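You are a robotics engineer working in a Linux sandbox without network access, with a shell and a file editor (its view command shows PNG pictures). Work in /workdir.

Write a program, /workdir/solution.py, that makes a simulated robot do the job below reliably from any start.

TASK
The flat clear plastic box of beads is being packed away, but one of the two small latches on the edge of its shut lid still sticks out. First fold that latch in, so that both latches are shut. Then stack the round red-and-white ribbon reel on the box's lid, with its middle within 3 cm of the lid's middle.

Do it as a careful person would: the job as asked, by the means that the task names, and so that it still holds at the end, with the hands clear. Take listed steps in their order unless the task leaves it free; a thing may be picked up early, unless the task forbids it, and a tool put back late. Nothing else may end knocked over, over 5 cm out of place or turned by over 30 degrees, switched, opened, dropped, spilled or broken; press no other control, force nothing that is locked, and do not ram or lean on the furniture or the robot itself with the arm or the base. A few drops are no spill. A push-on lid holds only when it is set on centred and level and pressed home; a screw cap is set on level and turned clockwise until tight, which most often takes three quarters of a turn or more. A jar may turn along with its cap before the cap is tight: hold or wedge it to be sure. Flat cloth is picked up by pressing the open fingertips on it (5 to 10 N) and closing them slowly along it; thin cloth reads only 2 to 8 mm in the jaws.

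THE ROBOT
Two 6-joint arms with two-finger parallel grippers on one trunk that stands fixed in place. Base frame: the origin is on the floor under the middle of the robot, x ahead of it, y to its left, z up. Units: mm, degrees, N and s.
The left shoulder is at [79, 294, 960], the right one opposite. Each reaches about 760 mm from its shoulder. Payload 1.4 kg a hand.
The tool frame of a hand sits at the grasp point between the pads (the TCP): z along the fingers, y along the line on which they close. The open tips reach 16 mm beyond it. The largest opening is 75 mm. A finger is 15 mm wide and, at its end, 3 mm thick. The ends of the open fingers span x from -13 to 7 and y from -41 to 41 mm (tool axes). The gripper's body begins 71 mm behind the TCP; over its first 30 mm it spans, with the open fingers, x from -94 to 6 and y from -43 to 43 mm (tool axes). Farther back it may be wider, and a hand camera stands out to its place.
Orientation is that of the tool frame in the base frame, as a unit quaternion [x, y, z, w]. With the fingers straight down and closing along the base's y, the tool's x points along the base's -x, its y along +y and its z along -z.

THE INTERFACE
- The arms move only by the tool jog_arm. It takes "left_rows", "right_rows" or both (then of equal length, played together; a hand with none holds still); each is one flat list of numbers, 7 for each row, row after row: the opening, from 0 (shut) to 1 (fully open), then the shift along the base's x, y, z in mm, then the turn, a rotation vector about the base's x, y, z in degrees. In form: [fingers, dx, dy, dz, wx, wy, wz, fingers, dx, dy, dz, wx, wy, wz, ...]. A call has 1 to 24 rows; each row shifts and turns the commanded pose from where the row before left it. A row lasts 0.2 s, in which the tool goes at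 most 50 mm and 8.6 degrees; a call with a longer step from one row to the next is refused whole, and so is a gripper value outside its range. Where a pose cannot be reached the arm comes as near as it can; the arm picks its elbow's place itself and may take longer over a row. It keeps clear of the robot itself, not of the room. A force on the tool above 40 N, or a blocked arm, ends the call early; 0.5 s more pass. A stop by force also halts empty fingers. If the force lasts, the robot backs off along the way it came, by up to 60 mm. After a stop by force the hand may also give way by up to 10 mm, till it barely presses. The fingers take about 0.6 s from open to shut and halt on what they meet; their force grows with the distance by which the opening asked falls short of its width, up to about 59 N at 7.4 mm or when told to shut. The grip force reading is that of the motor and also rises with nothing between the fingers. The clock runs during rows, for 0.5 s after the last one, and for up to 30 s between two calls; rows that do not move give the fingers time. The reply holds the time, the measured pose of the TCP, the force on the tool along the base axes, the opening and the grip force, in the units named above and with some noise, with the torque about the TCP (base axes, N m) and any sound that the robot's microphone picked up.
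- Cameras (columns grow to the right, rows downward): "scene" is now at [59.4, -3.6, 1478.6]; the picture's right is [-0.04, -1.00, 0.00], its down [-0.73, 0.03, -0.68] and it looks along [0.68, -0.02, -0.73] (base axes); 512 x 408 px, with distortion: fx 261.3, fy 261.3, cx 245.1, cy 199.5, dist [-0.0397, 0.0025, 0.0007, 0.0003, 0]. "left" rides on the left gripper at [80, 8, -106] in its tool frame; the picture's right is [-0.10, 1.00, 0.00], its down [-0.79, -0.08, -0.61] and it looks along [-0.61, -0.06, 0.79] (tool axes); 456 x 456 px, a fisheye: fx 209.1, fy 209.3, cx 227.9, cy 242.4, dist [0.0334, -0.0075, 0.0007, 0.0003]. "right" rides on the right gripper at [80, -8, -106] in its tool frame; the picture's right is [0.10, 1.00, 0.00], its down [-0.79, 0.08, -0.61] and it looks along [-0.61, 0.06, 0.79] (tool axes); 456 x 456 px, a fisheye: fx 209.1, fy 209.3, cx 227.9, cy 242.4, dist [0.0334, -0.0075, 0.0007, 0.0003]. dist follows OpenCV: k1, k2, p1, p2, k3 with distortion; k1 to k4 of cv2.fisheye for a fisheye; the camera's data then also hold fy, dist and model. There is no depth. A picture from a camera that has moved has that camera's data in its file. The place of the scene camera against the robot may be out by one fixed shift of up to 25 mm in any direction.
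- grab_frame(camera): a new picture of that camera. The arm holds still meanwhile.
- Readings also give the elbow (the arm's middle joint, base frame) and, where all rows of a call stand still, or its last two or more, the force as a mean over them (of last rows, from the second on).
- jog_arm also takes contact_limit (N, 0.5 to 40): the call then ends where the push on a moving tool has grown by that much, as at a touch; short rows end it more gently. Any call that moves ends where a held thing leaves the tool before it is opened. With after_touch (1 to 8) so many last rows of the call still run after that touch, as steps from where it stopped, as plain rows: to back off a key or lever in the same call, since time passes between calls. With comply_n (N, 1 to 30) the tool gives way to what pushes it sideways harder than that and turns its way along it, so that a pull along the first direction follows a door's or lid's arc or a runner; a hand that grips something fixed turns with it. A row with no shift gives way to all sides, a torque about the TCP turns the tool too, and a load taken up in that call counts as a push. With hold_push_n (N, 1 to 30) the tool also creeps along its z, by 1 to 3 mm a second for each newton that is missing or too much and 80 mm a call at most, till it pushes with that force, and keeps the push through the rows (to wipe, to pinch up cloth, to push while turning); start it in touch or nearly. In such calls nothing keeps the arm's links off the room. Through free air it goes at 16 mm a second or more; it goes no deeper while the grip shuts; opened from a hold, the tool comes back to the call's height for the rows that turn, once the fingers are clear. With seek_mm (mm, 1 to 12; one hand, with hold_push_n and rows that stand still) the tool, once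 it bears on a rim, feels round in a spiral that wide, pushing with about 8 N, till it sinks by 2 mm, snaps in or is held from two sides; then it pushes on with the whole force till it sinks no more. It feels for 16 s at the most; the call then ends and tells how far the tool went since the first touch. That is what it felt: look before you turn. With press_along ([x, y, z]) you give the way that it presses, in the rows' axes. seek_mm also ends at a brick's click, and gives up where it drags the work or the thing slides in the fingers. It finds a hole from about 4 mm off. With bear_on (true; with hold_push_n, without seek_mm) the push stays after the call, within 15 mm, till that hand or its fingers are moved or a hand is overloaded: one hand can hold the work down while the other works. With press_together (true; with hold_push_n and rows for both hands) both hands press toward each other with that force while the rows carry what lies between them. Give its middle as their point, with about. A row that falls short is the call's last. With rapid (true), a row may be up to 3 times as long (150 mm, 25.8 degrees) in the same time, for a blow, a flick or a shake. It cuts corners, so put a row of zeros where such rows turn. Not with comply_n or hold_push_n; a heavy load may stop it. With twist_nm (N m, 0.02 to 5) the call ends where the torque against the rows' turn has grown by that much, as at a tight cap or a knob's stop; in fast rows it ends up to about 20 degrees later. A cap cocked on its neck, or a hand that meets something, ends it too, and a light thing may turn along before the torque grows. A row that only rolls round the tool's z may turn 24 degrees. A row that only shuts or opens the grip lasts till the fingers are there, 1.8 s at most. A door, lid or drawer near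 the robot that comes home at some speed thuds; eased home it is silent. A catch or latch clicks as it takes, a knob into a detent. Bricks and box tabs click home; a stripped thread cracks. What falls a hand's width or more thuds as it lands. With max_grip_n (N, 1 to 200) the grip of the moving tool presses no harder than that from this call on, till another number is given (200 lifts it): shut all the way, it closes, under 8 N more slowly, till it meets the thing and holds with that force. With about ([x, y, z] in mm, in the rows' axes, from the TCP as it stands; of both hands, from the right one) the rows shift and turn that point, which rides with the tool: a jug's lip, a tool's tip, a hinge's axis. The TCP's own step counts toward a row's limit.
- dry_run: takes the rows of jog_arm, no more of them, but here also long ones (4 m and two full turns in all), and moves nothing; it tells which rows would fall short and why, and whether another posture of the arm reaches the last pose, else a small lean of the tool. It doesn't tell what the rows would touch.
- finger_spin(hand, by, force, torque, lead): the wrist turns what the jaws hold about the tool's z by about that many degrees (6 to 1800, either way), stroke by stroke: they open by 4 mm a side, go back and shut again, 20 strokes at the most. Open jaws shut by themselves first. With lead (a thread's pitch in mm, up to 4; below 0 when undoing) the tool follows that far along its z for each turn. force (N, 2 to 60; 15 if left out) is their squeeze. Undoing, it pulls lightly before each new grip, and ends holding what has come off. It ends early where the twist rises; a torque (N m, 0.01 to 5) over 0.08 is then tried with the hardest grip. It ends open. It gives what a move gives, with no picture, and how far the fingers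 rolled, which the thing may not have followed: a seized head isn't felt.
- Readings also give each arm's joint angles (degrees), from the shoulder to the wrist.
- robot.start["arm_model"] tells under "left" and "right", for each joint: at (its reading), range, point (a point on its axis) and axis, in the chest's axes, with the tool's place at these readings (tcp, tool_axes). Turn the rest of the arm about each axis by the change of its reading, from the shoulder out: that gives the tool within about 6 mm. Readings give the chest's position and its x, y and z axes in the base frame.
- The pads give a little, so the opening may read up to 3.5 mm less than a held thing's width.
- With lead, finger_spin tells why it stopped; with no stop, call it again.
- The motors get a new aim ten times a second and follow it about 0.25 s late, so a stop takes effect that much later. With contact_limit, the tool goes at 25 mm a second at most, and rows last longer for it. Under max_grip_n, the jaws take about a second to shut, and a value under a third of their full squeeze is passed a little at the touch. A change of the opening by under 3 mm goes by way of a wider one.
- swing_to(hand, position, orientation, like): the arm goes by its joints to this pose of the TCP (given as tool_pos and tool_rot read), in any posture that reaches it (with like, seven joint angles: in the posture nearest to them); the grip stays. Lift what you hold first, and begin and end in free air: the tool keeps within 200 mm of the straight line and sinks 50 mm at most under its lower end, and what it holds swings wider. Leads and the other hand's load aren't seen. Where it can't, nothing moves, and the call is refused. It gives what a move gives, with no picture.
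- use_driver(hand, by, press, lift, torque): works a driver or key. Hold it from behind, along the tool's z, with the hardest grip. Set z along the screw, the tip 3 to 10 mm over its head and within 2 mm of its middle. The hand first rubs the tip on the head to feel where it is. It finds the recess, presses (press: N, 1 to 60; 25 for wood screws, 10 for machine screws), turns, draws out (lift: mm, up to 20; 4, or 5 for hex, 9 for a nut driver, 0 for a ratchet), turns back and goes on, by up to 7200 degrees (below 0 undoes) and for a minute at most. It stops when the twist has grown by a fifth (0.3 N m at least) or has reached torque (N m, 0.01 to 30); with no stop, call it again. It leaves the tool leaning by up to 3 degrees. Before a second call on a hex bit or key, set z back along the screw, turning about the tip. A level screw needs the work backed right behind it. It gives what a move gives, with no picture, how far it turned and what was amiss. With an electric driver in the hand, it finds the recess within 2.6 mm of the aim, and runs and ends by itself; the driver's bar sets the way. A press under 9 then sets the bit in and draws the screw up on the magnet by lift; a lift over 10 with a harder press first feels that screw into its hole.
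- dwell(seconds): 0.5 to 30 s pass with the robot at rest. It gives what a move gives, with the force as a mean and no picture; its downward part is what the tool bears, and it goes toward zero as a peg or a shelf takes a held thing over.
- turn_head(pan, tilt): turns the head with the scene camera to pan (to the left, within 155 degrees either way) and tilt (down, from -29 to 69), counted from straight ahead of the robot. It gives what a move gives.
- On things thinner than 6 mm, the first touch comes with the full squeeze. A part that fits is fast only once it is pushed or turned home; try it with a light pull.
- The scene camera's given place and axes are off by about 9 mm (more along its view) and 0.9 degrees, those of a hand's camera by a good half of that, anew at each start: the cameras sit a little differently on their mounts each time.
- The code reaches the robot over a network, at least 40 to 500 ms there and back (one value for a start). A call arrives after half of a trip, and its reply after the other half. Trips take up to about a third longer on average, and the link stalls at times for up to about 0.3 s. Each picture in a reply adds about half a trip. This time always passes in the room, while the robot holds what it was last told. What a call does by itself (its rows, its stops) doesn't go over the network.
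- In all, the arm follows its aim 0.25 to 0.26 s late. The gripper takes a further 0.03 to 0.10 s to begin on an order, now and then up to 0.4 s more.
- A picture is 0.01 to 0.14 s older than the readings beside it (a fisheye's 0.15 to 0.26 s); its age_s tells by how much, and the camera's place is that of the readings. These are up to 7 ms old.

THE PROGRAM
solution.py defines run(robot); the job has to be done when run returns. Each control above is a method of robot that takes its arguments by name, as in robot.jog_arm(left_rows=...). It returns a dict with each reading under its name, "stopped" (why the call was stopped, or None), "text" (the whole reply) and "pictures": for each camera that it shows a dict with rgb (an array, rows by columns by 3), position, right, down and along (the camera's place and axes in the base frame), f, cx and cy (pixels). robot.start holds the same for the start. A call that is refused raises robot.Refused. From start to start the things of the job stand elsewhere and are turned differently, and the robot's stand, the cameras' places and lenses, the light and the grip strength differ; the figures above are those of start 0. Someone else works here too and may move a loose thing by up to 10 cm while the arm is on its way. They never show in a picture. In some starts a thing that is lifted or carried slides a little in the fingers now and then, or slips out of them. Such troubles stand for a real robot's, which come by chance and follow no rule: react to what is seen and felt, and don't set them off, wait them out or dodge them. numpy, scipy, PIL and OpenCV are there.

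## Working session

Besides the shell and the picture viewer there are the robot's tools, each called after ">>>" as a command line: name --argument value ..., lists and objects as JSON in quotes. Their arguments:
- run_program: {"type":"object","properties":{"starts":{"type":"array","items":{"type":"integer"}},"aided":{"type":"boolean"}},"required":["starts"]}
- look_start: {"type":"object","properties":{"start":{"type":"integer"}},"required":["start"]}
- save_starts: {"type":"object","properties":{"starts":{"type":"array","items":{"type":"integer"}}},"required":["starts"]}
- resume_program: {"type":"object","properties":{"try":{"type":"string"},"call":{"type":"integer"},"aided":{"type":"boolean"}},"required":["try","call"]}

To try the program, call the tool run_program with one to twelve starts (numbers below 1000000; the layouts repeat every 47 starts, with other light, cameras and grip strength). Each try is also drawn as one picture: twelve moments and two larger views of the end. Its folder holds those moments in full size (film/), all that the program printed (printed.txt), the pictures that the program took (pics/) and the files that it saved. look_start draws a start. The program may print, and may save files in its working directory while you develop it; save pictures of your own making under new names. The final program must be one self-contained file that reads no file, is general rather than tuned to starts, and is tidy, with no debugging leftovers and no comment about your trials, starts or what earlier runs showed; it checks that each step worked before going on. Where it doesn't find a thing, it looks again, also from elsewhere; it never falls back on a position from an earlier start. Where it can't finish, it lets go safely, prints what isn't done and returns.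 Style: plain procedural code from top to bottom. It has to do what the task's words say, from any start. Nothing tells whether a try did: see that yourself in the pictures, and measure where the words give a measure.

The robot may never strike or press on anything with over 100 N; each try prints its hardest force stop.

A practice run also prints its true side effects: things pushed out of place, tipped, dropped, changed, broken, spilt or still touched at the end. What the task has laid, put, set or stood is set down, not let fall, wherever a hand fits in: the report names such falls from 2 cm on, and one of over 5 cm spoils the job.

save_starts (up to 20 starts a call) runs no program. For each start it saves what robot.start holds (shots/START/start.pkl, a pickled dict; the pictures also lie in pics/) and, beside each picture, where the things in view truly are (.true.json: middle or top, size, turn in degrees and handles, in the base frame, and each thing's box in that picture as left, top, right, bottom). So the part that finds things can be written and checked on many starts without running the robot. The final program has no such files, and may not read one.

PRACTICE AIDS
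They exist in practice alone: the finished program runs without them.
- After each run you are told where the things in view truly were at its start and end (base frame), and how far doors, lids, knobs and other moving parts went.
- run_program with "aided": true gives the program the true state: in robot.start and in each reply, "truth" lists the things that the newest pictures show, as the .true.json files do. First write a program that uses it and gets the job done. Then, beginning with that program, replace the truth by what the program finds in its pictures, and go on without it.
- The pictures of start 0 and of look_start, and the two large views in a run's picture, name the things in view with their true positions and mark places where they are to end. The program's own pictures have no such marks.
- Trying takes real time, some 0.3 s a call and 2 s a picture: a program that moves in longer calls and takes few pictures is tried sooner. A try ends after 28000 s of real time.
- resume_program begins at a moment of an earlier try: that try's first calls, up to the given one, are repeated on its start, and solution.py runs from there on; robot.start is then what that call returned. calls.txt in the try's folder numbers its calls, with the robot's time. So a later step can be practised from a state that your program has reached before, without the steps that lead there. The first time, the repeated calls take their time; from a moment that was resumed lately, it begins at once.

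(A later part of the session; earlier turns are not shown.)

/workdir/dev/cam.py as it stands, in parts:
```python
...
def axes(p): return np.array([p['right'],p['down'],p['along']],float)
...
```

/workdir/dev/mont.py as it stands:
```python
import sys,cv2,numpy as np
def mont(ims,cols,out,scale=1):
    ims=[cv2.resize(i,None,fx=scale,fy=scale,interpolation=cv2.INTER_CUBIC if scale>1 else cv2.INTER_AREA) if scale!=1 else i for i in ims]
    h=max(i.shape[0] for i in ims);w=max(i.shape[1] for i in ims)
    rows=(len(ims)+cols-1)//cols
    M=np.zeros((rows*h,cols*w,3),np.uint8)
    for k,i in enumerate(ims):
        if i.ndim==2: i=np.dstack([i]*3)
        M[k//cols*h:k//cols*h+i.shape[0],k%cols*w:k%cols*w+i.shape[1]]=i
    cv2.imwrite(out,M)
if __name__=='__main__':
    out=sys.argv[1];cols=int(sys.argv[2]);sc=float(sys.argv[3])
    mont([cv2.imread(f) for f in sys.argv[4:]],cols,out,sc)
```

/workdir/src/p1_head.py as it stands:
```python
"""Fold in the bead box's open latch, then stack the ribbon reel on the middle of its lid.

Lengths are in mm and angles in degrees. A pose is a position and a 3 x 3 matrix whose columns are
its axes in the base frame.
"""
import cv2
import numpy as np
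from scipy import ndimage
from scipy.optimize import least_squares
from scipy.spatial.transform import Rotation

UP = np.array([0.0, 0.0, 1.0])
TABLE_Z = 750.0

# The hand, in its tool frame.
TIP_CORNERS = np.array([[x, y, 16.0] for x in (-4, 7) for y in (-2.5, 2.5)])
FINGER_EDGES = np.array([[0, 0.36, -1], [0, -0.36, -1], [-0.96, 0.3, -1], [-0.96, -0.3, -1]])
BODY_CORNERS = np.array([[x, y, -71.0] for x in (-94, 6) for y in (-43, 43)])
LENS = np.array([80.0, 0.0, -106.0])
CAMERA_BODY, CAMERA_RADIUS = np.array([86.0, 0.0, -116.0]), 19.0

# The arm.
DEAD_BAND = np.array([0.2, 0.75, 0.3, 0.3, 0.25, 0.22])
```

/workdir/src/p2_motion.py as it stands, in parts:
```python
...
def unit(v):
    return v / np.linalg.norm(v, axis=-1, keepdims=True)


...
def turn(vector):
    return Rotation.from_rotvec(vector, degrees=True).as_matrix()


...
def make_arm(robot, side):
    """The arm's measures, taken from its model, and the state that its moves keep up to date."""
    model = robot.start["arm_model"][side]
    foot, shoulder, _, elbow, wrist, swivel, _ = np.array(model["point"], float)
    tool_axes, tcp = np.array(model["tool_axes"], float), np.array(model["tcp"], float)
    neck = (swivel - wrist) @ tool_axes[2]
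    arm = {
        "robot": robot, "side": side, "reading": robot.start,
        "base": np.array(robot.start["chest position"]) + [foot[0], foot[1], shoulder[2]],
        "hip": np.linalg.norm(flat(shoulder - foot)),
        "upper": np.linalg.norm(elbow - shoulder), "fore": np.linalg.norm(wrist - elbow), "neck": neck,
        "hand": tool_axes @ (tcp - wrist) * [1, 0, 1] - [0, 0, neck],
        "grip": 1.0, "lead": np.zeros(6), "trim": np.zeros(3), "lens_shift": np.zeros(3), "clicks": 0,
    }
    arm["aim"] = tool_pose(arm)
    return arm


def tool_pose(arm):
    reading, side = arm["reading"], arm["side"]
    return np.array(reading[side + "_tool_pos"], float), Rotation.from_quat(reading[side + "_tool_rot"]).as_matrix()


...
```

View /tmp/a.png

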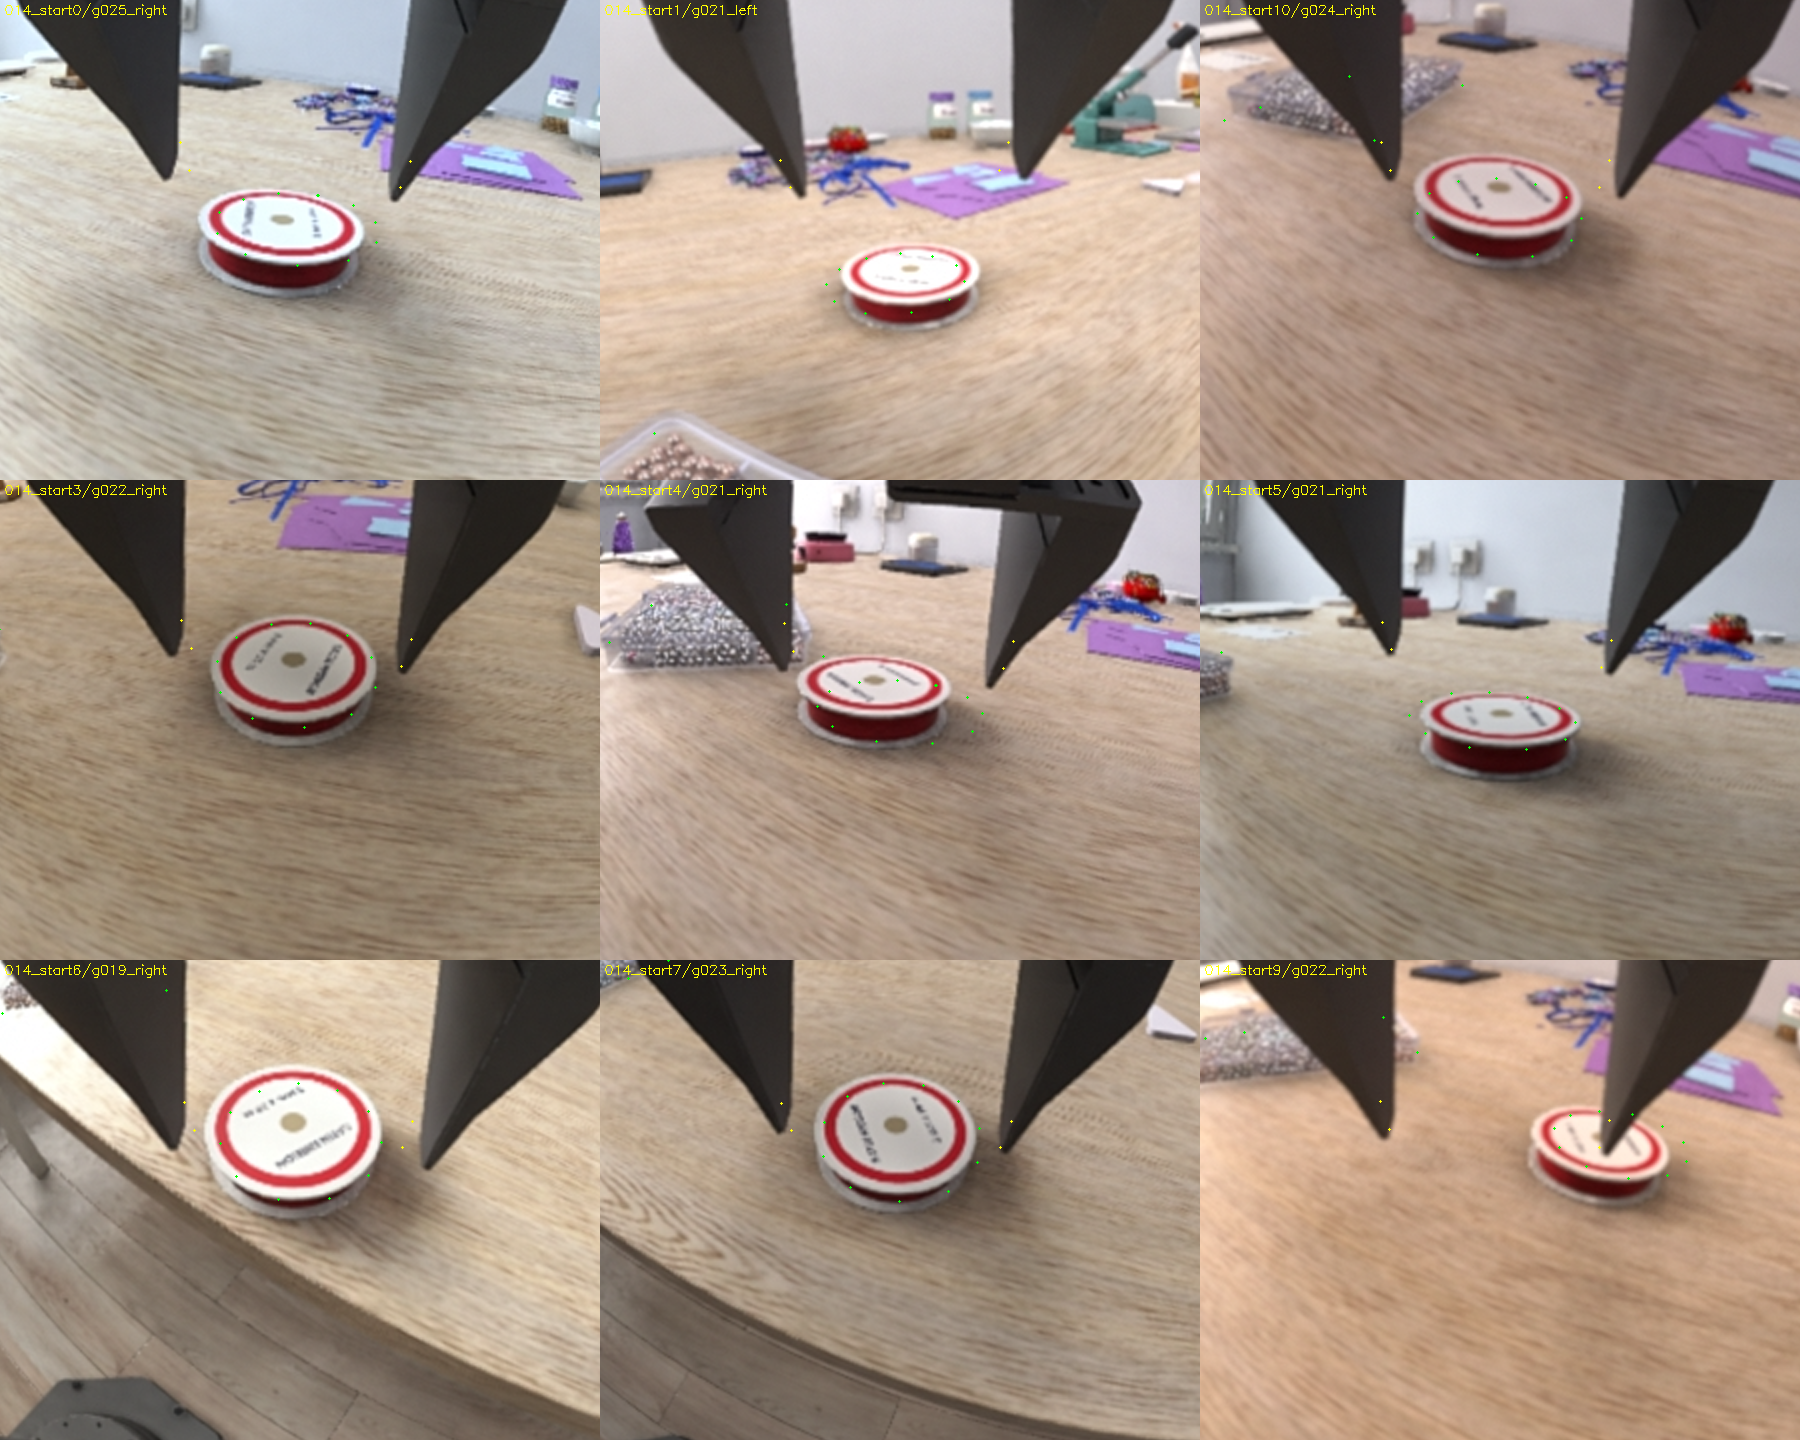

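```bash
cd /workdir; python3 - <<'E'
import pickle,json,numpy as np
d=pickle.load(open('runs/014_start0/g014_left.pkl','rb'))
p=d['pictures']['left'];print({k:v for k,v in p.items() if k!='rgb'});print(d['alltruth']);print(d['state'].keys())
import glob
for f in sorted(glob.glob('runs/014_start*/g00[67]_*.pkl')):
    d=pickle.load(open(f,'rb'));c,p=next(iter(d['pictures'].items()))
    g=np.asarray(p['rgb']).astype(float).sum(2);yy,xx=np.mgrid[:456,:456];r=np.hypot(xx-p['cx'],yy-p['cy']);r2=np.hypot(xx-227.5,yy-227.5)
    print(f,p['f'],p['cx'],p['cy'],p['dist'],p['rgb'].shape,r[g>60].max().round(1),r2[g>60].max().round(1))
E
```

```text
{'position': array([569.9,  84.9, 927.5]), 'right': array([ 0.6559, -0.7427,  0.1348]), 'down': array([-0.6961, -0.5261,  0.4886]), 'along': array([-0.2919, -0.4142, -0.8621]), 'f': 209.1, 'cx': 227.9, 'cy': 242.4, 'fy': 209.3, 'dist': array([ 0.0334, -0.0075,  0.0007,  0.0003]), 'model': 'fisheye', 'age_s': 0.192}
{'ribbon reel': {'name': 'ribbon reel', 'centre': [664.0, -164.0, 758.0], 'size': [72.0, 72.0, 16.0], 'yaw': 21.0, 'tilt': 0, 'foot_top_z': [750.0, 766.0]}, 'bead box': {'name': 'bead box', 'centre': [540.0, 129.0, 760.0], 'size': [184.0, 131.0, 21.0], 'yaw': 146.0, 'tilt': 0, 'foot_top_z': [750.0, 771.0]}, 'right bead box latch': {'name': 'right bead box latch', 'centre': [461.0, 102.0, 767.0], 'handles': [[460.0, 101.0, 765.0]], 'moves': 'turns', 'axis': [-0.83, 0.56, 0.0], 'pivot': [462.0, 104.0, 772.0], 'now': -0.0, 'shut_open': [0.0, 70.0]}, 'bead box lid': {'name': 'bead box lid', 'centre': [540.0, 129.0, 772.0], 'handles': [[504.0, 77.0, 770.0]], 'moves': 'turns', 'axis': [-0.83, 0.56, 0.0], 'pivot': [579.0, 186.0, 769.0], 'now': -0.0, 'shut_open': [0.0, 184.0]}, 'left bead box latch': {'name': 'left bead box latch', 'centre':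 [542.0, 43.0, 772.0], 'handles': [[541.0, 40.0, 773.0]], 'moves': 'turns', 'axis': [-0.83, 0.56, 0.0], 'pivot': [545.0, 47.0, 772.0], 'now': 70.0, 'shut_open': [0.0, 70.0]}}
dict_keys(['stopped', 'text', 'time', 'left_tool_pos', 'left_tool_rot', 'left_ft_force', 'left_torque', 'left_opening', 'left_grasp_force', 'left_joint angles', 'left_elbow', 'right_tool_pos', 'right_tool_rot', 'right_ft_force', 'right_torque', 'right_opening', 'right_grasp_force', 'right_joint angles', 'right_elbow', "left joints allow a turn about the tool's z of", 'chest position', 'chest axes', 'head pan, tilt'])
runs/014_start0/g006_left.pkl 209.1 227.9 242.4 [ 0.0334 -0.0075  0.0007  0.0003] (456, 456, 3) 244.2 257.2
runs/014_start1/g006_left.pkl 209.1 227.9 242.4 [ 0.0334 -0.0075  0.0007  0.0003] (456, 456, 3) 243.9 256.7
runs/014_start10/g006_left.pkl 209.1 227.9 242.4 [ 0.0334 -0.0075  0.0007  0.0003] (456, 456, 3) 242.9 255.8
runs/014_start3/g007_right.pkl 209.1 227.9 242.4 [ 0.0334 -0.0075  0.0007  0.0003] (456, 456, 3) 243.3 255.6
runs/014_start4/g006_left.pkl 209.1 227.9 242.4 [ 0.0334 -0.0075  0.0007  0.0003] (456, 456, 3) 242.9 256.1
runs/014_start5/g006_left.pkl 209.1 227.9 242.4 [ 0.0334 -0.0075  0.0007  0.0003] (456, 456, 3) 244.0 256.5
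runs/014_start6/g006_left.pkl 209.1 227.9 242.4 [ 0.0334 -0.0075  0.0007  0.0003] (456, 456, 3) 242.9 256.1
runs/014_start7/g006_left.pkl 209.1 227.9 242.4 [ 0.0334 -0.0075  0.0007  0.0003] (456, 456, 3) 244.1 256.7
runs/014_start8/g006_left.pkl 209.1 227.9 242.4 [ 0.0334 -0.0075  0.0007  0.0003] (456, 456, 3) 243.3 256.1
runs/014_start9/g007_left.pkl 209.1 227.9 242.4 [ 0.0334 -0.0075  0.0007  0.0003] (456, 456, 3) 244.2 257.2
```

```bash
cd /workdir; cat > src/p3_vision.py <<'E'


# ---------------------------------------------------------------- pictures

def project(picture, points):
    x, y, z = np.moveaxis((points - picture["position"]) @ picture["axes"], -1, 0)
    off_axis, k = np.hypot(x, y) + 1e-9, picture["dist"]
    if picture["model"] == "fisheye":
        r, terms = np.arctan2(off_axis, z), [k[3], k[2], k[1], k[0], 1]
    else:
        r, terms = np.minimum(off_axis / np.maximum(z, 1), 2), [k[4], k[1], k[0], 1]
    scale = r * np.polyval(terms, r * r) / off_axis
    return np.stack([picture["f"] * x * scale + picture["cx"], picture["fy"] * y * scale + picture["cy"]], -1)


def sample(picture, points):
    """The colours seen at an array of points; NaN where the camera does not see them."""
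    pixels = project(picture, points).astype(np.float32).reshape(len(points), -1, 2)
    colours = cv2.remap(picture["rgb"], pixels, None, cv2.INTER_LINEAR, borderValue=(np.nan,) * 3)
    return colours.reshape(points.shape)


def lattice(origin, axes, xs, ys):
    return origin + np.multiply.outer(ys, axes[:, 1])[:, None] + np.multiply.outer(xs, axes[:, 0])


def tones(rgb):
    """Brightness, redness and yellowness as logarithms, so that light and colour cast only shift them."""
    red, green, blue = np.moveaxis(np.log(rgb + 12.0), -1, 0)
    return np.stack([green, red - 1.5 * green + 0.5 * blue, red - blue], -1).astype(np.float32)


def take_picture(robot, camera):
    picture = dict(robot.grab_frame(camera=camera)["pictures"][camera])
    picture["rgb"] = np.array(picture["rgb"], np.float32)
    picture["axes"] = np.array([picture["right"], picture["down"], picture["along"]], float).T
    return picture
E
cat > dev/vis.py <<'E'
import sys,pickle,glob,numpy as np,cv2,warnings,time
sys.path.insert(0,'/workdir/dev')
from mont import mont
for f in ['p1_head','p2_motion','p3_vision','p4_plan']: exec(compile(open(f'/workdir/src/{f}.py').read(),f,'exec'))
np.set_printoptions(precision=2,suppress=True,linewidth=200)
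class FakeRobot:
    def __init__(s,d,start=None): s.d=d;s.start=start
    def grab_frame(s,camera): return s.d
START0=pickle.load(open('/workdir/shots/0/start.pkl','rb'))
def load(f):
    d=pickle.load(open(f,'rb'));c=next(iter(d['pictures']));r=FakeRobot(d,START0)
    if c=='scene': return d,r
    a=make_arm(r,c);a['reading']=d['state'];a['lens_shift']=d.get('shift',{}).get(c,np.zeros(3));return d,a
def truebox(d):
    T=d['alltruth']['bead box'];b=np.array(T['centre']);b[2]=772;return b,turn(T['yaw']*UP)
def u8(im): return np.nan_to_num(im).clip(0,255).astype(np.uint8)[...,::-1].copy()
E
python3 - <<'E'
import sys;sys.path.insert(0,'dev')
from vis import *
ims=[]
for s in [0,1,4,6,10,3]:
  for f in sorted(glob.glob(f'runs/014_start{s}/g*.pkl'))[1::4]:
    d,a=load(f);p=take_picture(a['robot'],a['side']);t,R=tool_pose(a)
    # rectify on plane x=7 of tool
    P=lattice(t+R@[6,0,0],R[:,[1,2,0]],np.arange(-90,90,.4),np.arange(-70,40,.4))
    im=u8(sample(p,P))
    for y in range(-80,81,10):
        for z in range(-60,31,10): cv2.circle(im,(int((y+90)/.4),int((z+70)/.4)),1,(0,255,0) if y and z else (0,0,255),-1)
    cv2.putText(im,f[9:-4],(4,14),0,.45,(0,255,255),1);ims.append(im)
mont(ims,4,'/tmp/a.png')
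E
```

```text
(no output)
```

View /tmp/a.png

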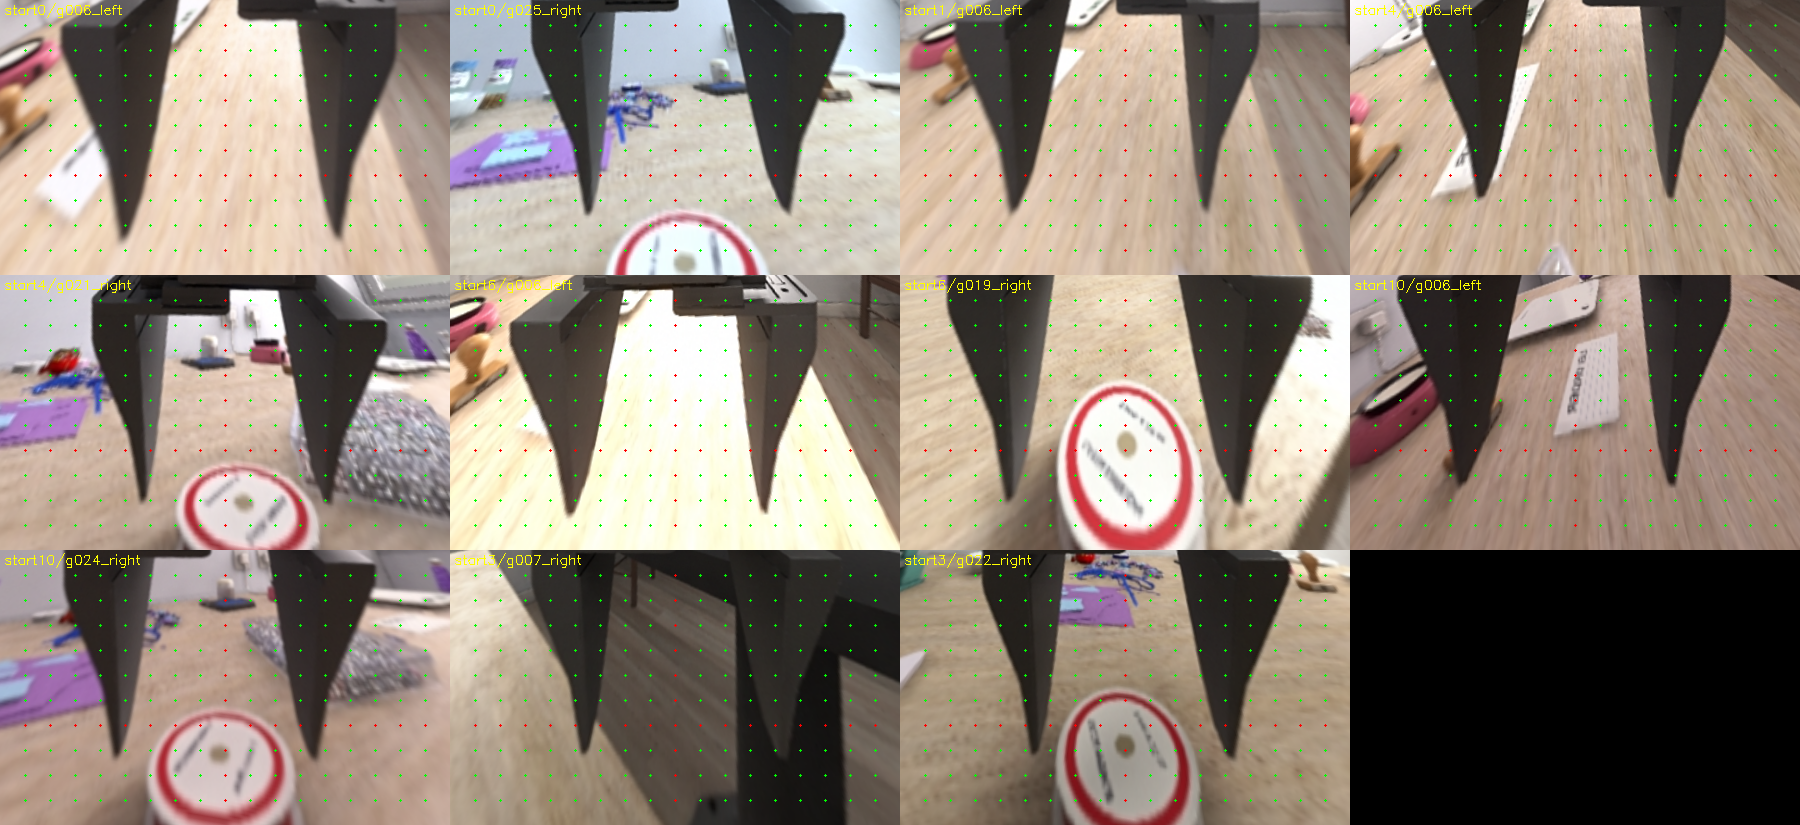

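```bash
cd /workdir; cat > dev/fing.py <<'E'
from vis import *
import os
OUT=np.array([[7,22,-55],[7,7,-17],[7,2.5,16],[7,0,16],[-4,0,16],[-13,0,6],[-50,0,-35]],float)
def outline(OUT):
    t=np.concatenate([np.linspace(0,1,6),np.linspace(1.1,2,10),np.linspace(2.3,5,12),np.linspace(5.1,6,8)])
    return np.stack([np.interp(t,range(len(OUT)),c) for c in OUT.T],-1)
def fit(p,t,R,o,OUT):
    lum=np.log(p['rgb'].mean(2)+12)
    E=outline(OUT)+[0,o/2,0];E=np.stack([E,E[::-1]*[1,-1,1]])
    px=project(p,t+E@R.T);tan=unit(np.gradient(px,axis=1));nor=np.stack([tan[...,1],-tan[...,0]],-1).reshape(-1,2)
    E=E.reshape(-1,3);best=np.zeros(3)
    for step,n,gap in[(2,8,2.5),(.7,4,1.5),(.2,4,1.2)]:
        S=best+step*np.mgrid[-n:n+1,-n:n+1,-n:n+1].reshape(3,-1).T
        q=project(p,t+(E-S[:,None])@R.T)
        c=cv2.remap(lum,(q-gap*nor).astype(np.float32),None,1)-cv2.remap(lum,(q+gap*nor).astype(np.float32),None,1)
        sc=np.tanh(c).mean(1);k=sc.argmax();best=S[k]
    return best,sc[k],np.percentile(c[k],20)
def starts():
    for s in sorted(int(x) for x in os.listdir('/workdir/shots')):
        d=pickle.load(open(f'/workdir/shots/{s}/start.pkl','rb'))
        for c in('left','right'):
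            r=FakeRobot(d,d);a=make_arm(r,c);yield s,c,take_picture(r,c),*tool_pose(a),d[c+'_opening']
if __name__=='__main__':
    acc={};S=[]
    for s,c,p,t,R,o in starts():
        b,sc,lo=fit(p,t,R,o,OUT);S.append([*b,sc,lo,c=='left'])
        if lo<.3: continue
        t=t-R@b
        acc.setdefault((c,0),[]).append(sample(p,lattice(t+R@[7,0,0],R[:,[1,2,0]],np.arange(-70,70,.25),np.arange(-70,30,.25))))
        for sg in(-1,1): acc.setdefault((c,sg),[]).append(sample(p,lattice(t+R@[0,sg*o/2,0],R[:,[0,2,1]],np.arange(-70,30,.25),np.arange(-70,30,.25))))
    S=np.array(S);g=S[:,4]>.3;print(g.mean())
    for l in(0,1): print(S[g&(S[:,5]==l)].mean(0),S[g&(S[:,5]==l)].std(0))
    ims=[]
    for k,v in acc.items():
        im=u8(np.mean(v,0))
        for y in range(-70,71,10):
            for z in range(-60,31,10): cv2.circle(im,(int((y+70)/.25),int((z+70)/.25)),1,(0,255,0) if y and z else (0,0,255),-1)
        for q in outline(OUT):
            for sg in(-1,1): cv2.circle(im,(int(((sg*(q[1]+37.5) if k[1]==0 else q[0])+70)/.25),int((q[2]+70)/.25)),1,(0,255,255),-1)
        ims.append(im)
    mont(ims,3,'/tmp/a.png')
E
cd dev; time python3 fing.py
```

```text
0.3942307692307692
[-0.62  0.41  3.1   0.57  0.4   0.  ] [4.09 2.3  5.04 0.04 0.07 0.  ]
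[0.63 1.73 1.09 0.58 0.48 1.  ] [4.79 3.47 4.32 0.04 0.11 0.  ]
real	0m6.811s
user	0m5.860s
sys	0m1.350s
```

View /tmp/a.png

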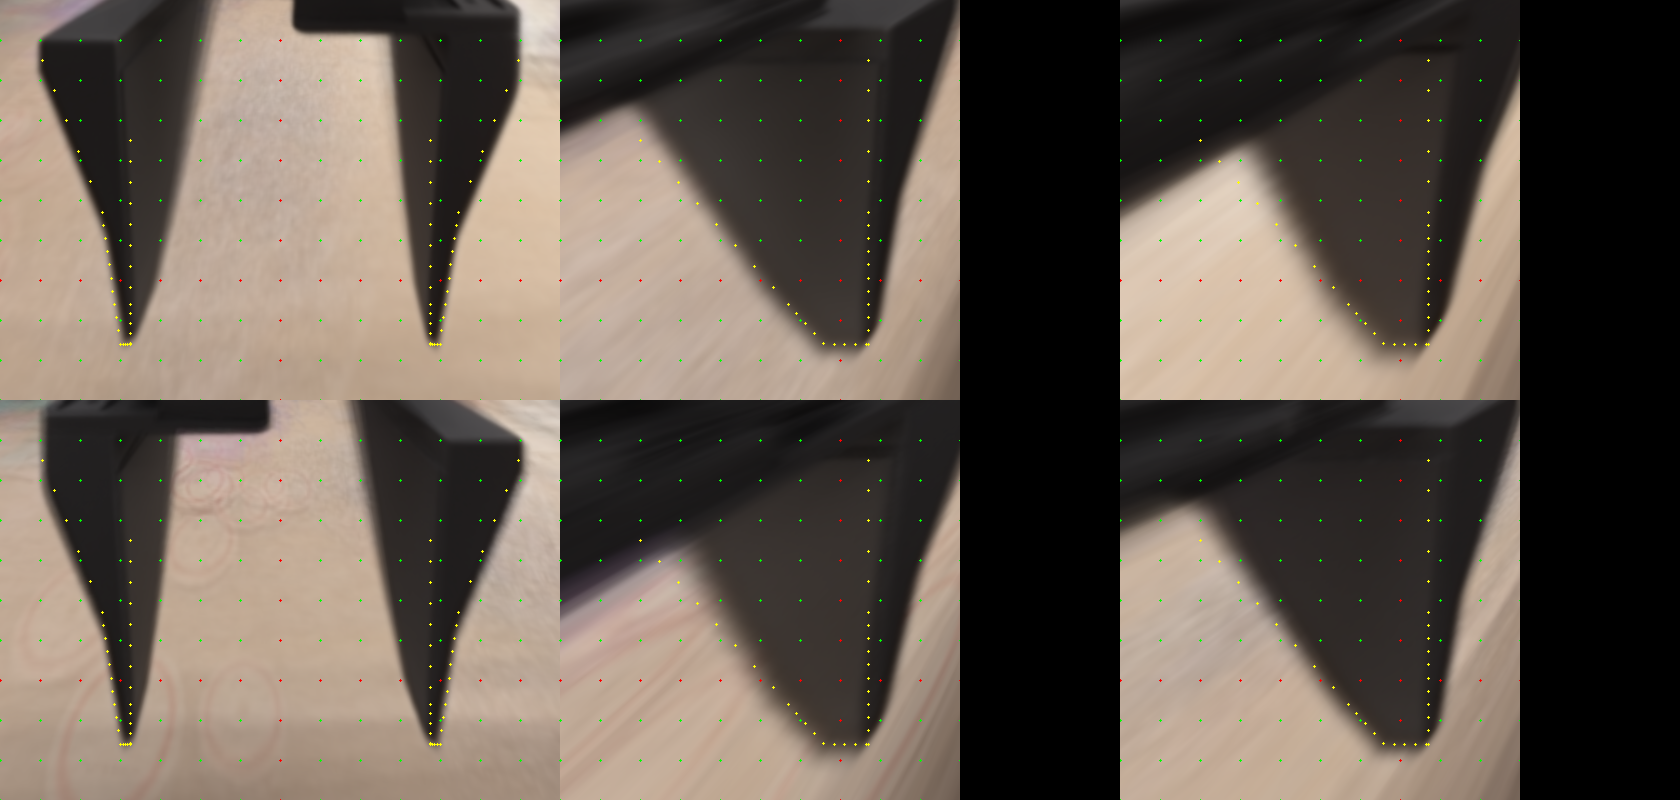

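```bash
cd /workdir/dev; cat > fing2.py <<'E'
from fing import *
D=list(starts())
V=np.array([[7,21,-47],[7,6.5,-13],[7,3,9],[6,2,15.5],[1,0,16.5],[-4,0,16],[-15,0,3],[-42,1.5,-30]],float)
T=np.concatenate([np.linspace(0,1,7)[:-1],np.linspace(1,2,7)[:-1],np.linspace(2,5,10)[:-1],np.linspace(5,6,5)[:-1],np.linspace(6,7,7)])
def ol(V): return np.stack([np.interp(T,range(len(V)),c) for c in V.T],-1)
def pts(V,p,t,R,o,b):
    E=ol(V)+[0,o/2,0];E=np.stack([E,E[::-1]*[1,-1,1]]);px=project(p,t+(E-b)@R.T);return px
B=[];G=[]
for d in D:
    b,sc,lo=fit(*d[2:],OUT)
    if sc>.4: B.append(b);G.append(d)
B=np.array(B);print(len(G))
V0=V.copy()
for it in range(4):
    obs=[]
    for d,b in zip(G,B):
        p=d[2];px=pts(V,*d[2:],b);tan=unit(np.gradient(px,axis=1));nor=np.stack([tan[...,1],-tan[...,0]],-1).reshape(-1,2);px=px.reshape(-1,2)
        lum=np.sqrt(p['rgb'].mean(2));s=np.arange(-3,3.01,.1)
        pr=lambda s:cv2.remap(lum,(px[:,None]+s[:,None]*nor[:,None]).astype(np.float32),None,cv2.INTER_CUBIC)
        c=pr(s-1)-pr(s+1);obs.append((px+s[c.argmax(1)][:,None]*nor,nor,(c.max(1)>1.2)*1.))
    def res(x):
        V=x[:V0.size].reshape(-1,3);B=x[V0.size:].reshape(-1,3)
        return np.concatenate([((pts(V,*d[2:],b).reshape(-1,2)-o[0])*o[1]).sum(1)*o[2] for d,b,o in zip(G,B,obs)]+[(V-V0).ravel()*.5,B.mean(0)*3,B.ravel()*.03])
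    from scipy.sparse import lil_matrix
    n=len(T)*2;x0=np.r_[V.ravel(),B.ravel()]
    r=least_squares(res,x0,loss='soft_l1',f_scale=.5,max_nfev=8)
    V=r.x[:V0.size].reshape(-1,3);B=r.x[V0.size:].reshape(-1,3);print(np.median(abs(r.fun)),B.mean(0),B.std(0))
print(V);L=np.array([d[1]=='left' for d in G]);print(B[L].mean(0),B[~L].mean(0),np.corrcoef(B.T))
E
time python3 fing2.py
```

```text
103
0.19489206207540452 [-0.21  0.57  1.85] [4.4  3.07 5.74]
0.1863303970748798 [-0.02  0.58  0.08] [4.44 3.11 5.8 ]
0.19862421832964228 [-0.02  0.57 -0.01] [4.44 3.11 5.82]
0.1958808969883948 [-0.03  0.58 -0.02] [4.45 3.11 5.83]
[[  6.66  21.18 -46.91]
 [  6.58   6.86 -12.33]
 [  6.8    1.96  13.53]
 [  6.41   1.27  14.59]
 [  5.98   0.67  15.08]
 [ -2.11  -0.18  15.52]
 [-14.61  -0.19   3.27]
 [-43.23   1.63 -28.68]]
[ 0.46  1.01 -0.8 ] [-0.52  0.14  0.77] [[ 1.   -0.08 -0.59]
 [-0.08  1.   -0.04]
 [-0.59 -0.04  1.  ]]
real	0m48.092s
user	0m53.067s
sys	0m0.979s
```

```bash
cd /workdir; python3 - <<'E'
s=open('src/p1_head.py').read()
s=s.replace("LENS = np","""FINGER_OUTLINE = np.array([[6.7, 21.2, -47], [6.6, 6.9, -12.3], [6.7, 2, 13.5], [6, 0.7, 15.1], [-2.1, -0.2, 15.5],
                           [-14.6, -0.2, 3.3], [-43, 1.6, -28.7]])
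LENS = np""")
s+='''
# The box. Its frame lies in the middle of its lid, with x along it and y toward the latches.
BOX_HALF, BOX_HEIGHT = np.array([92.0, 63.5]), 22.0
CELL = np.array([29.7, 30.0])
BEAD_TONES = np.zeros((4, 6, 3)) + [-0.35, -0.03, -0.3]
BEAD_TONES[3, 0] = 0
'''
open('src/p1_head.py','w').write(s)
E
cat >> src/p3_vision.py <<'E'


def hide(picture, points):
    """Mark the part of a picture that a body with these corners covers as unseen."""
    hull = cv2.convexHull(project(picture, points).round().astype(np.int32))
    covered = cv2.fillConvexPoly(np.zeros(picture["rgb"].shape[:2], np.uint8), hull, 1)
    picture["rgb"][cv2.dilate(covered, np.ones((5, 5))) > 0] = np.nan


def hand_picture(arm):
    """A picture from a hand's camera, placed by the fingers that it shows, and with the hand hidden."""
    picture = take_picture(arm["robot"], arm["side"])
    position, axes = tool_pose(arm)
    opening = arm["reading"][arm["side"] + "_opening"]
    stops = np.interp(np.arange(32), [0, 6, 12, 21, 25, 31], [0, 1, 2, 4, 5, 6])
    finger = np.stack([np.interp(stops, range(7), column) for column in FINGER_OUTLINE.T], -1) + [0, opening / 2, 0]
    fingers = position + np.stack([finger, finger[::-1] * [1, -1, 1]]) @ axes.T
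    if opening > 74 and arm["grip"] == 1:
        brightness = np.sqrt(picture["rgb"].mean(-1))
        inward = unit(np.gradient(project(picture, fingers), axis=1)).reshape(-1, 2)[:, ::-1] * [1, -1]
        shift = np.zeros(3)
        for step, count, gap in (2, 10, 2.5), (0.7, 4, 1.5), (0.2, 4, 1.2):
            shifts = shift + step * (np.indices([2 * count + 1] * 3).reshape(3, -1).T - count)
            pixels = project(picture, fingers.reshape(-1, 3) - shifts[:, None] @ axes.T)
            outer, inner = (cv2.remap(brightness, (pixels + side * inward).astype(np.float32), None, cv2.INTER_LINEAR)
                            for side in (-gap, gap))
            contrast = np.tanh((outer - inner) / 5)
            best = contrast.mean(1).argmax()
            shift, clarity = shifts[best], np.percentile(contrast[best], 15)
        if clarity > arm["clarity"]:
            arm["lens_shift"], arm["clarity"] = shift, clarity
    picture["position"] = picture["position"] + axes @ arm["lens_shift"]
    rows, columns = np.indices(picture["rgb"].shape[:2])
    picture["rgb"][np.hypot(columns - picture["cx"], rows - picture["cy"]) > 1.14 * picture["f"]] = np.nan
    picture["rgb"][int(project(picture, fingers[0, 0])[1]):] = np.nan
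    for finger in fingers:
        hide(picture, finger)
    return picture


def search(picture, pattern, pitch, guess, reach, turns=(0,), lifts=(0,)):
    """The score and pose at which a flat pattern of tones fits best near a guessed pose."""
    def slide(a, b):
        return cv2.matchTemplate(a, b, cv2.TM_CCORR)

    pattern = pattern.astype(np.float32)
    whole = np.ones(pattern.shape[:2], np.float32)
    margin = int(reach / pitch)
    ys, xs = (pitch * (np.arange(size + 2 * margin) - margin - (size - 1) / 2) for size in whole.shape)
    sight = guess[0] - picture["position"]
    found = []
    for lift in lifts:
        for angle in turns:
            origin, axes = guess[0] - lift * sight, guess[1] @ turn(angle * UP)
            fine = lattice(origin, axes, *(np.add.outer(line, [-pitch / 3, 0, pitch / 3]).ravel() for line in (xs, ys)))
            view = tones(cv2.resize(sample(picture, fine), (len(xs), len(ys)), interpolation=cv2.INTER_AREA))
            seen = np.isfinite(view[..., 0]).astype(np.float32)
            count = slide(seen, whole) + 0.5
            score = 0
            for got, wanted in zip(cv2.split(np.nan_to_num(view - np.float32([5, 0, 0]))), cv2.split(pattern)):
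                got_sum, wanted_sum = slide(got, whole), slide(seen, wanted)
                got_spread = np.maximum(slide(got * got, whole) - got_sum ** 2 / count, 0) + 0.05 * wanted.var() * count
                wanted_spread = slide(seen, wanted * wanted) - wanted_sum ** 2 / count + 0.05 * wanted.var() * whole.size
                score += (slide(got, wanted) - got_sum * wanted_sum / count) / np.sqrt(got_spread * wanted_spread) / 3
            score *= np.minimum(count / whole.size / 0.6, 1)
            row, column = np.unravel_index(score.argmax(), score.shape)
            found.append((score[row, column], (origin + axes @ [column - margin, row - margin, 0] * pitch, axes)))
    return max(found, key=lambda one: one[0])


def snap(picture, pose, marks, normals, offsets, weights, level):
    """The pose that shifts marks on a thing by the offsets measured along their normals, and what is left over."""
    sights = pose[0] + (marks + offsets[:, None] * normals) @ pose[1].T - picture["position"]
    pixels = [project(picture, pose[0] + (marks + step) @ pose[1].T) for step in (0, normals, np.cross(UP, normals))]
    across, along = pixels[1] - pixels[0], unit(pixels[2] - pixels[0])
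    pixels_per_mm = abs(across[:, 0] * along[:, 1] - across[:, 1] * along[:, 0])

    def changed(change):
        return pose[0] + change[:3], pose[1] @ turn(change[3:])

    def misfit(change):
        position, axes = changed(change)
        eye, ways = (picture["position"] - position) @ axes, sights @ axes
        hits = eye + ways * ((marks[:, 2] - eye[2]) / ways[:, 2])[:, None]
        return pixels_per_mm * ((hits - marks) * normals).sum(-1)

    def cost(change):
        return np.r_[weights * misfit(change), 8 * (changed(change)[1][:, 2] - level), 0.01 * change]

    change = least_squares(cost, np.zeros(6), loss="soft_l1", f_scale=0.5).x
    return changed(change), abs(misfit(change))


def box_pattern():
    ys, xs = np.mgrid[-76:77:4, -104:105:4]
    columns, rows = (xs / CELL[0] + 3).clip(0, 5).astype(int), (ys / CELL[1] + 2).clip(0, 3).astype(int)
    outside = np.maximum(abs(xs) - 3 * CELL[0], abs(ys) - 2 * CELL[1])[..., None]
    return cv2.GaussianBlur(BEAD_TONES[rows, columns] * (([0, 0, 5] - outside) / 4 + 0.5).clip(0, 1), (0, 0), 0.8)


def fit_box(picture, pose):
    """Refine the box's pose by the pale walls between its compartments; also the share of them that was seen."""
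    marks = np.array([[x, y + 0.5, 0] for x in range(-3, 4) for y in range(-2, 2)]
                     + [[x + 0.5, y, 0] for x in range(-3, 3) for y in range(-2, 3)])
    normals = np.repeat(np.eye(3)[:2], [28, 30], axis=0)
    rim = (abs(marks[:, :2]) == [3, 2]).any(1)
    marks = marks * [*CELL, 0] - [0, 0, 4]
    for reach in 9, 4, 2.5:
        steps = np.arange(-reach - 3, reach + 3.1, 0.25)
        strips = (marks[:, None, None] + steps[:, None, None] * normals[:, None, None]
                  + np.linspace(-11, 11, 23)[:, None] * np.cross(UP, normals)[:, None, None])
        profiles = np.log(sample(picture, pose[0] + strips @ pose[1].T)[..., 2] + 12).mean(2)
        profiles = ndimage.gaussian_filter1d(profiles, 2, axis=1)
        ridges = np.nan_to_num(profiles[:, 12:-12] - (profiles[:, :-24] + profiles[:, 24:]) / 2)
        weights = (ridges.max(1) / 0.08).clip(0, 1) * ~rim
        pose, misfit = snap(picture, pose, marks, normals, steps[12 + ridges.argmax(1)], weights, UP)
    return pose, ((misfit < 1) * weights).sum() / (~rim).sum()
E
sed -i 's/"clicks": 0,/"clarity": -1, "clicks": 0,/' src/p2_motion.py
cat > dev/tb.py <<'E'
from vis import *
ims=[];V=[]
for s in [0,1,10,3,4,5,6,7,8,9]:
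    fs=sorted(glob.glob(f'/workdir/runs/014_start{s}/g*.pkl'))
    for f in fs[1:2]:
        d,a=load(f);t0=time.time();p=hand_picture(a);g=truebox(d)
        sc,pose=search(p,box_pattern(),4,(g[0]-8*UP,g[1]),40,(-6,-3,0,3,6),(-.05,0,.05));pose=pose[0]+8*UP,pose[1]
        pose2,q=fit_box(p,pose)
        print(s,a['lens_shift'],round(a['clarity'],2),'sc %.2f q %.2f'%(sc,q),pose[0]-g[0],pose2[0]-g[0],Rotation.from_matrix(pose2[1]@g[1].T).as_rotvec(degrees=True),round(time.time()-t0,1))
        v=sample(p,lattice(pose2[0]-4*pose2[1][:,2],pose2[1],np.arange(-110,110.1,.25),np.arange(-85,85.1,.25)));V.append(v)
        ims.append(u8(v[::2,::2]))
m=np.nanmean(V,0);np.save('/tmp/V.npy',np.array(V))
ims.append(u8(m[::2,::2]));mont(ims,4,'/tmp/a.png');cv2.imwrite('/tmp/b.png',u8(m))
E
python3 dev/tb.py
```

```text
0 [-6.5 -2.5  2.5] 0.67 sc 0.36 q 1.00 [-6.13  5.14  0.  ] [-8.39  6.53 -3.77] [ 5.55  1.63 -3.34] 0.3
1 [0.7 6.5 0.3] 0.61 sc 0.43 q 0.93 [-0.57 -3.13 12.09] [-3.16 -2.01  9.07] [ 2.11 -0.28 -2.77] 0.3
10 [-5.8  2.5 10.5] 0.64 sc 0.36 q 0.58 [ 9.29 -5.54 10.85] [11.94 -3.83 13.77] [-3.08  5.53  2.56] 0.3
3 [ 12.3   2.  -15.2] -0.01 sc 0.32 q 0.54 [27.88 -9.97 13.15] [ 22.63 -12.34  40.7 ] [ 20.48 -15.23   2.34] 0.2
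4 [1.5 0.2 3.2] 0.72 sc 0.37 q 0.95 [ 1.67 -5.33 11.47] [ 1.24 -3.23 12.74] [-0.18 -0.19 -1.06] 0.2
5 [-2.9 -2.   4.3] 0.14 sc 0.39 q 0.97 [ 7.71  0.13 12.14] [ 8.42 -0.62  8.25] [ 3.26 -1.91  0.65] 0.2
6 [-0.2  3.5 -9.6] 0.77 sc 0.16 q 0.50 [-11.01 -10.17 -12.91] [-10.83  -5.54  -8.47] [ -8.2  -13.54   4.57] 0.2
7 [-6.   4.5 -1.3] 0.66 sc 0.42 q 1.00 [-4.18 -3.5  12.13] [-2.8   0.06  5.87] [ 0.68  1.31 -0.66] 0.2
8 [ 1.1 -0.4 -8.2] 0.73 sc 0.25 q 1.00 [-4.86 -8.07 12.62] [-3.64 -4.17 10.7 ] [-1.01 -1.93 -0.65] 0.2
9 [-5.5 -1.5  3.4] 0.45 sc 0.34 q 1.00 [-4.44 -5.47 11.48] [-5.24 -5.57 13.51] [-3.64 -2.3   5.19] 0.2
```

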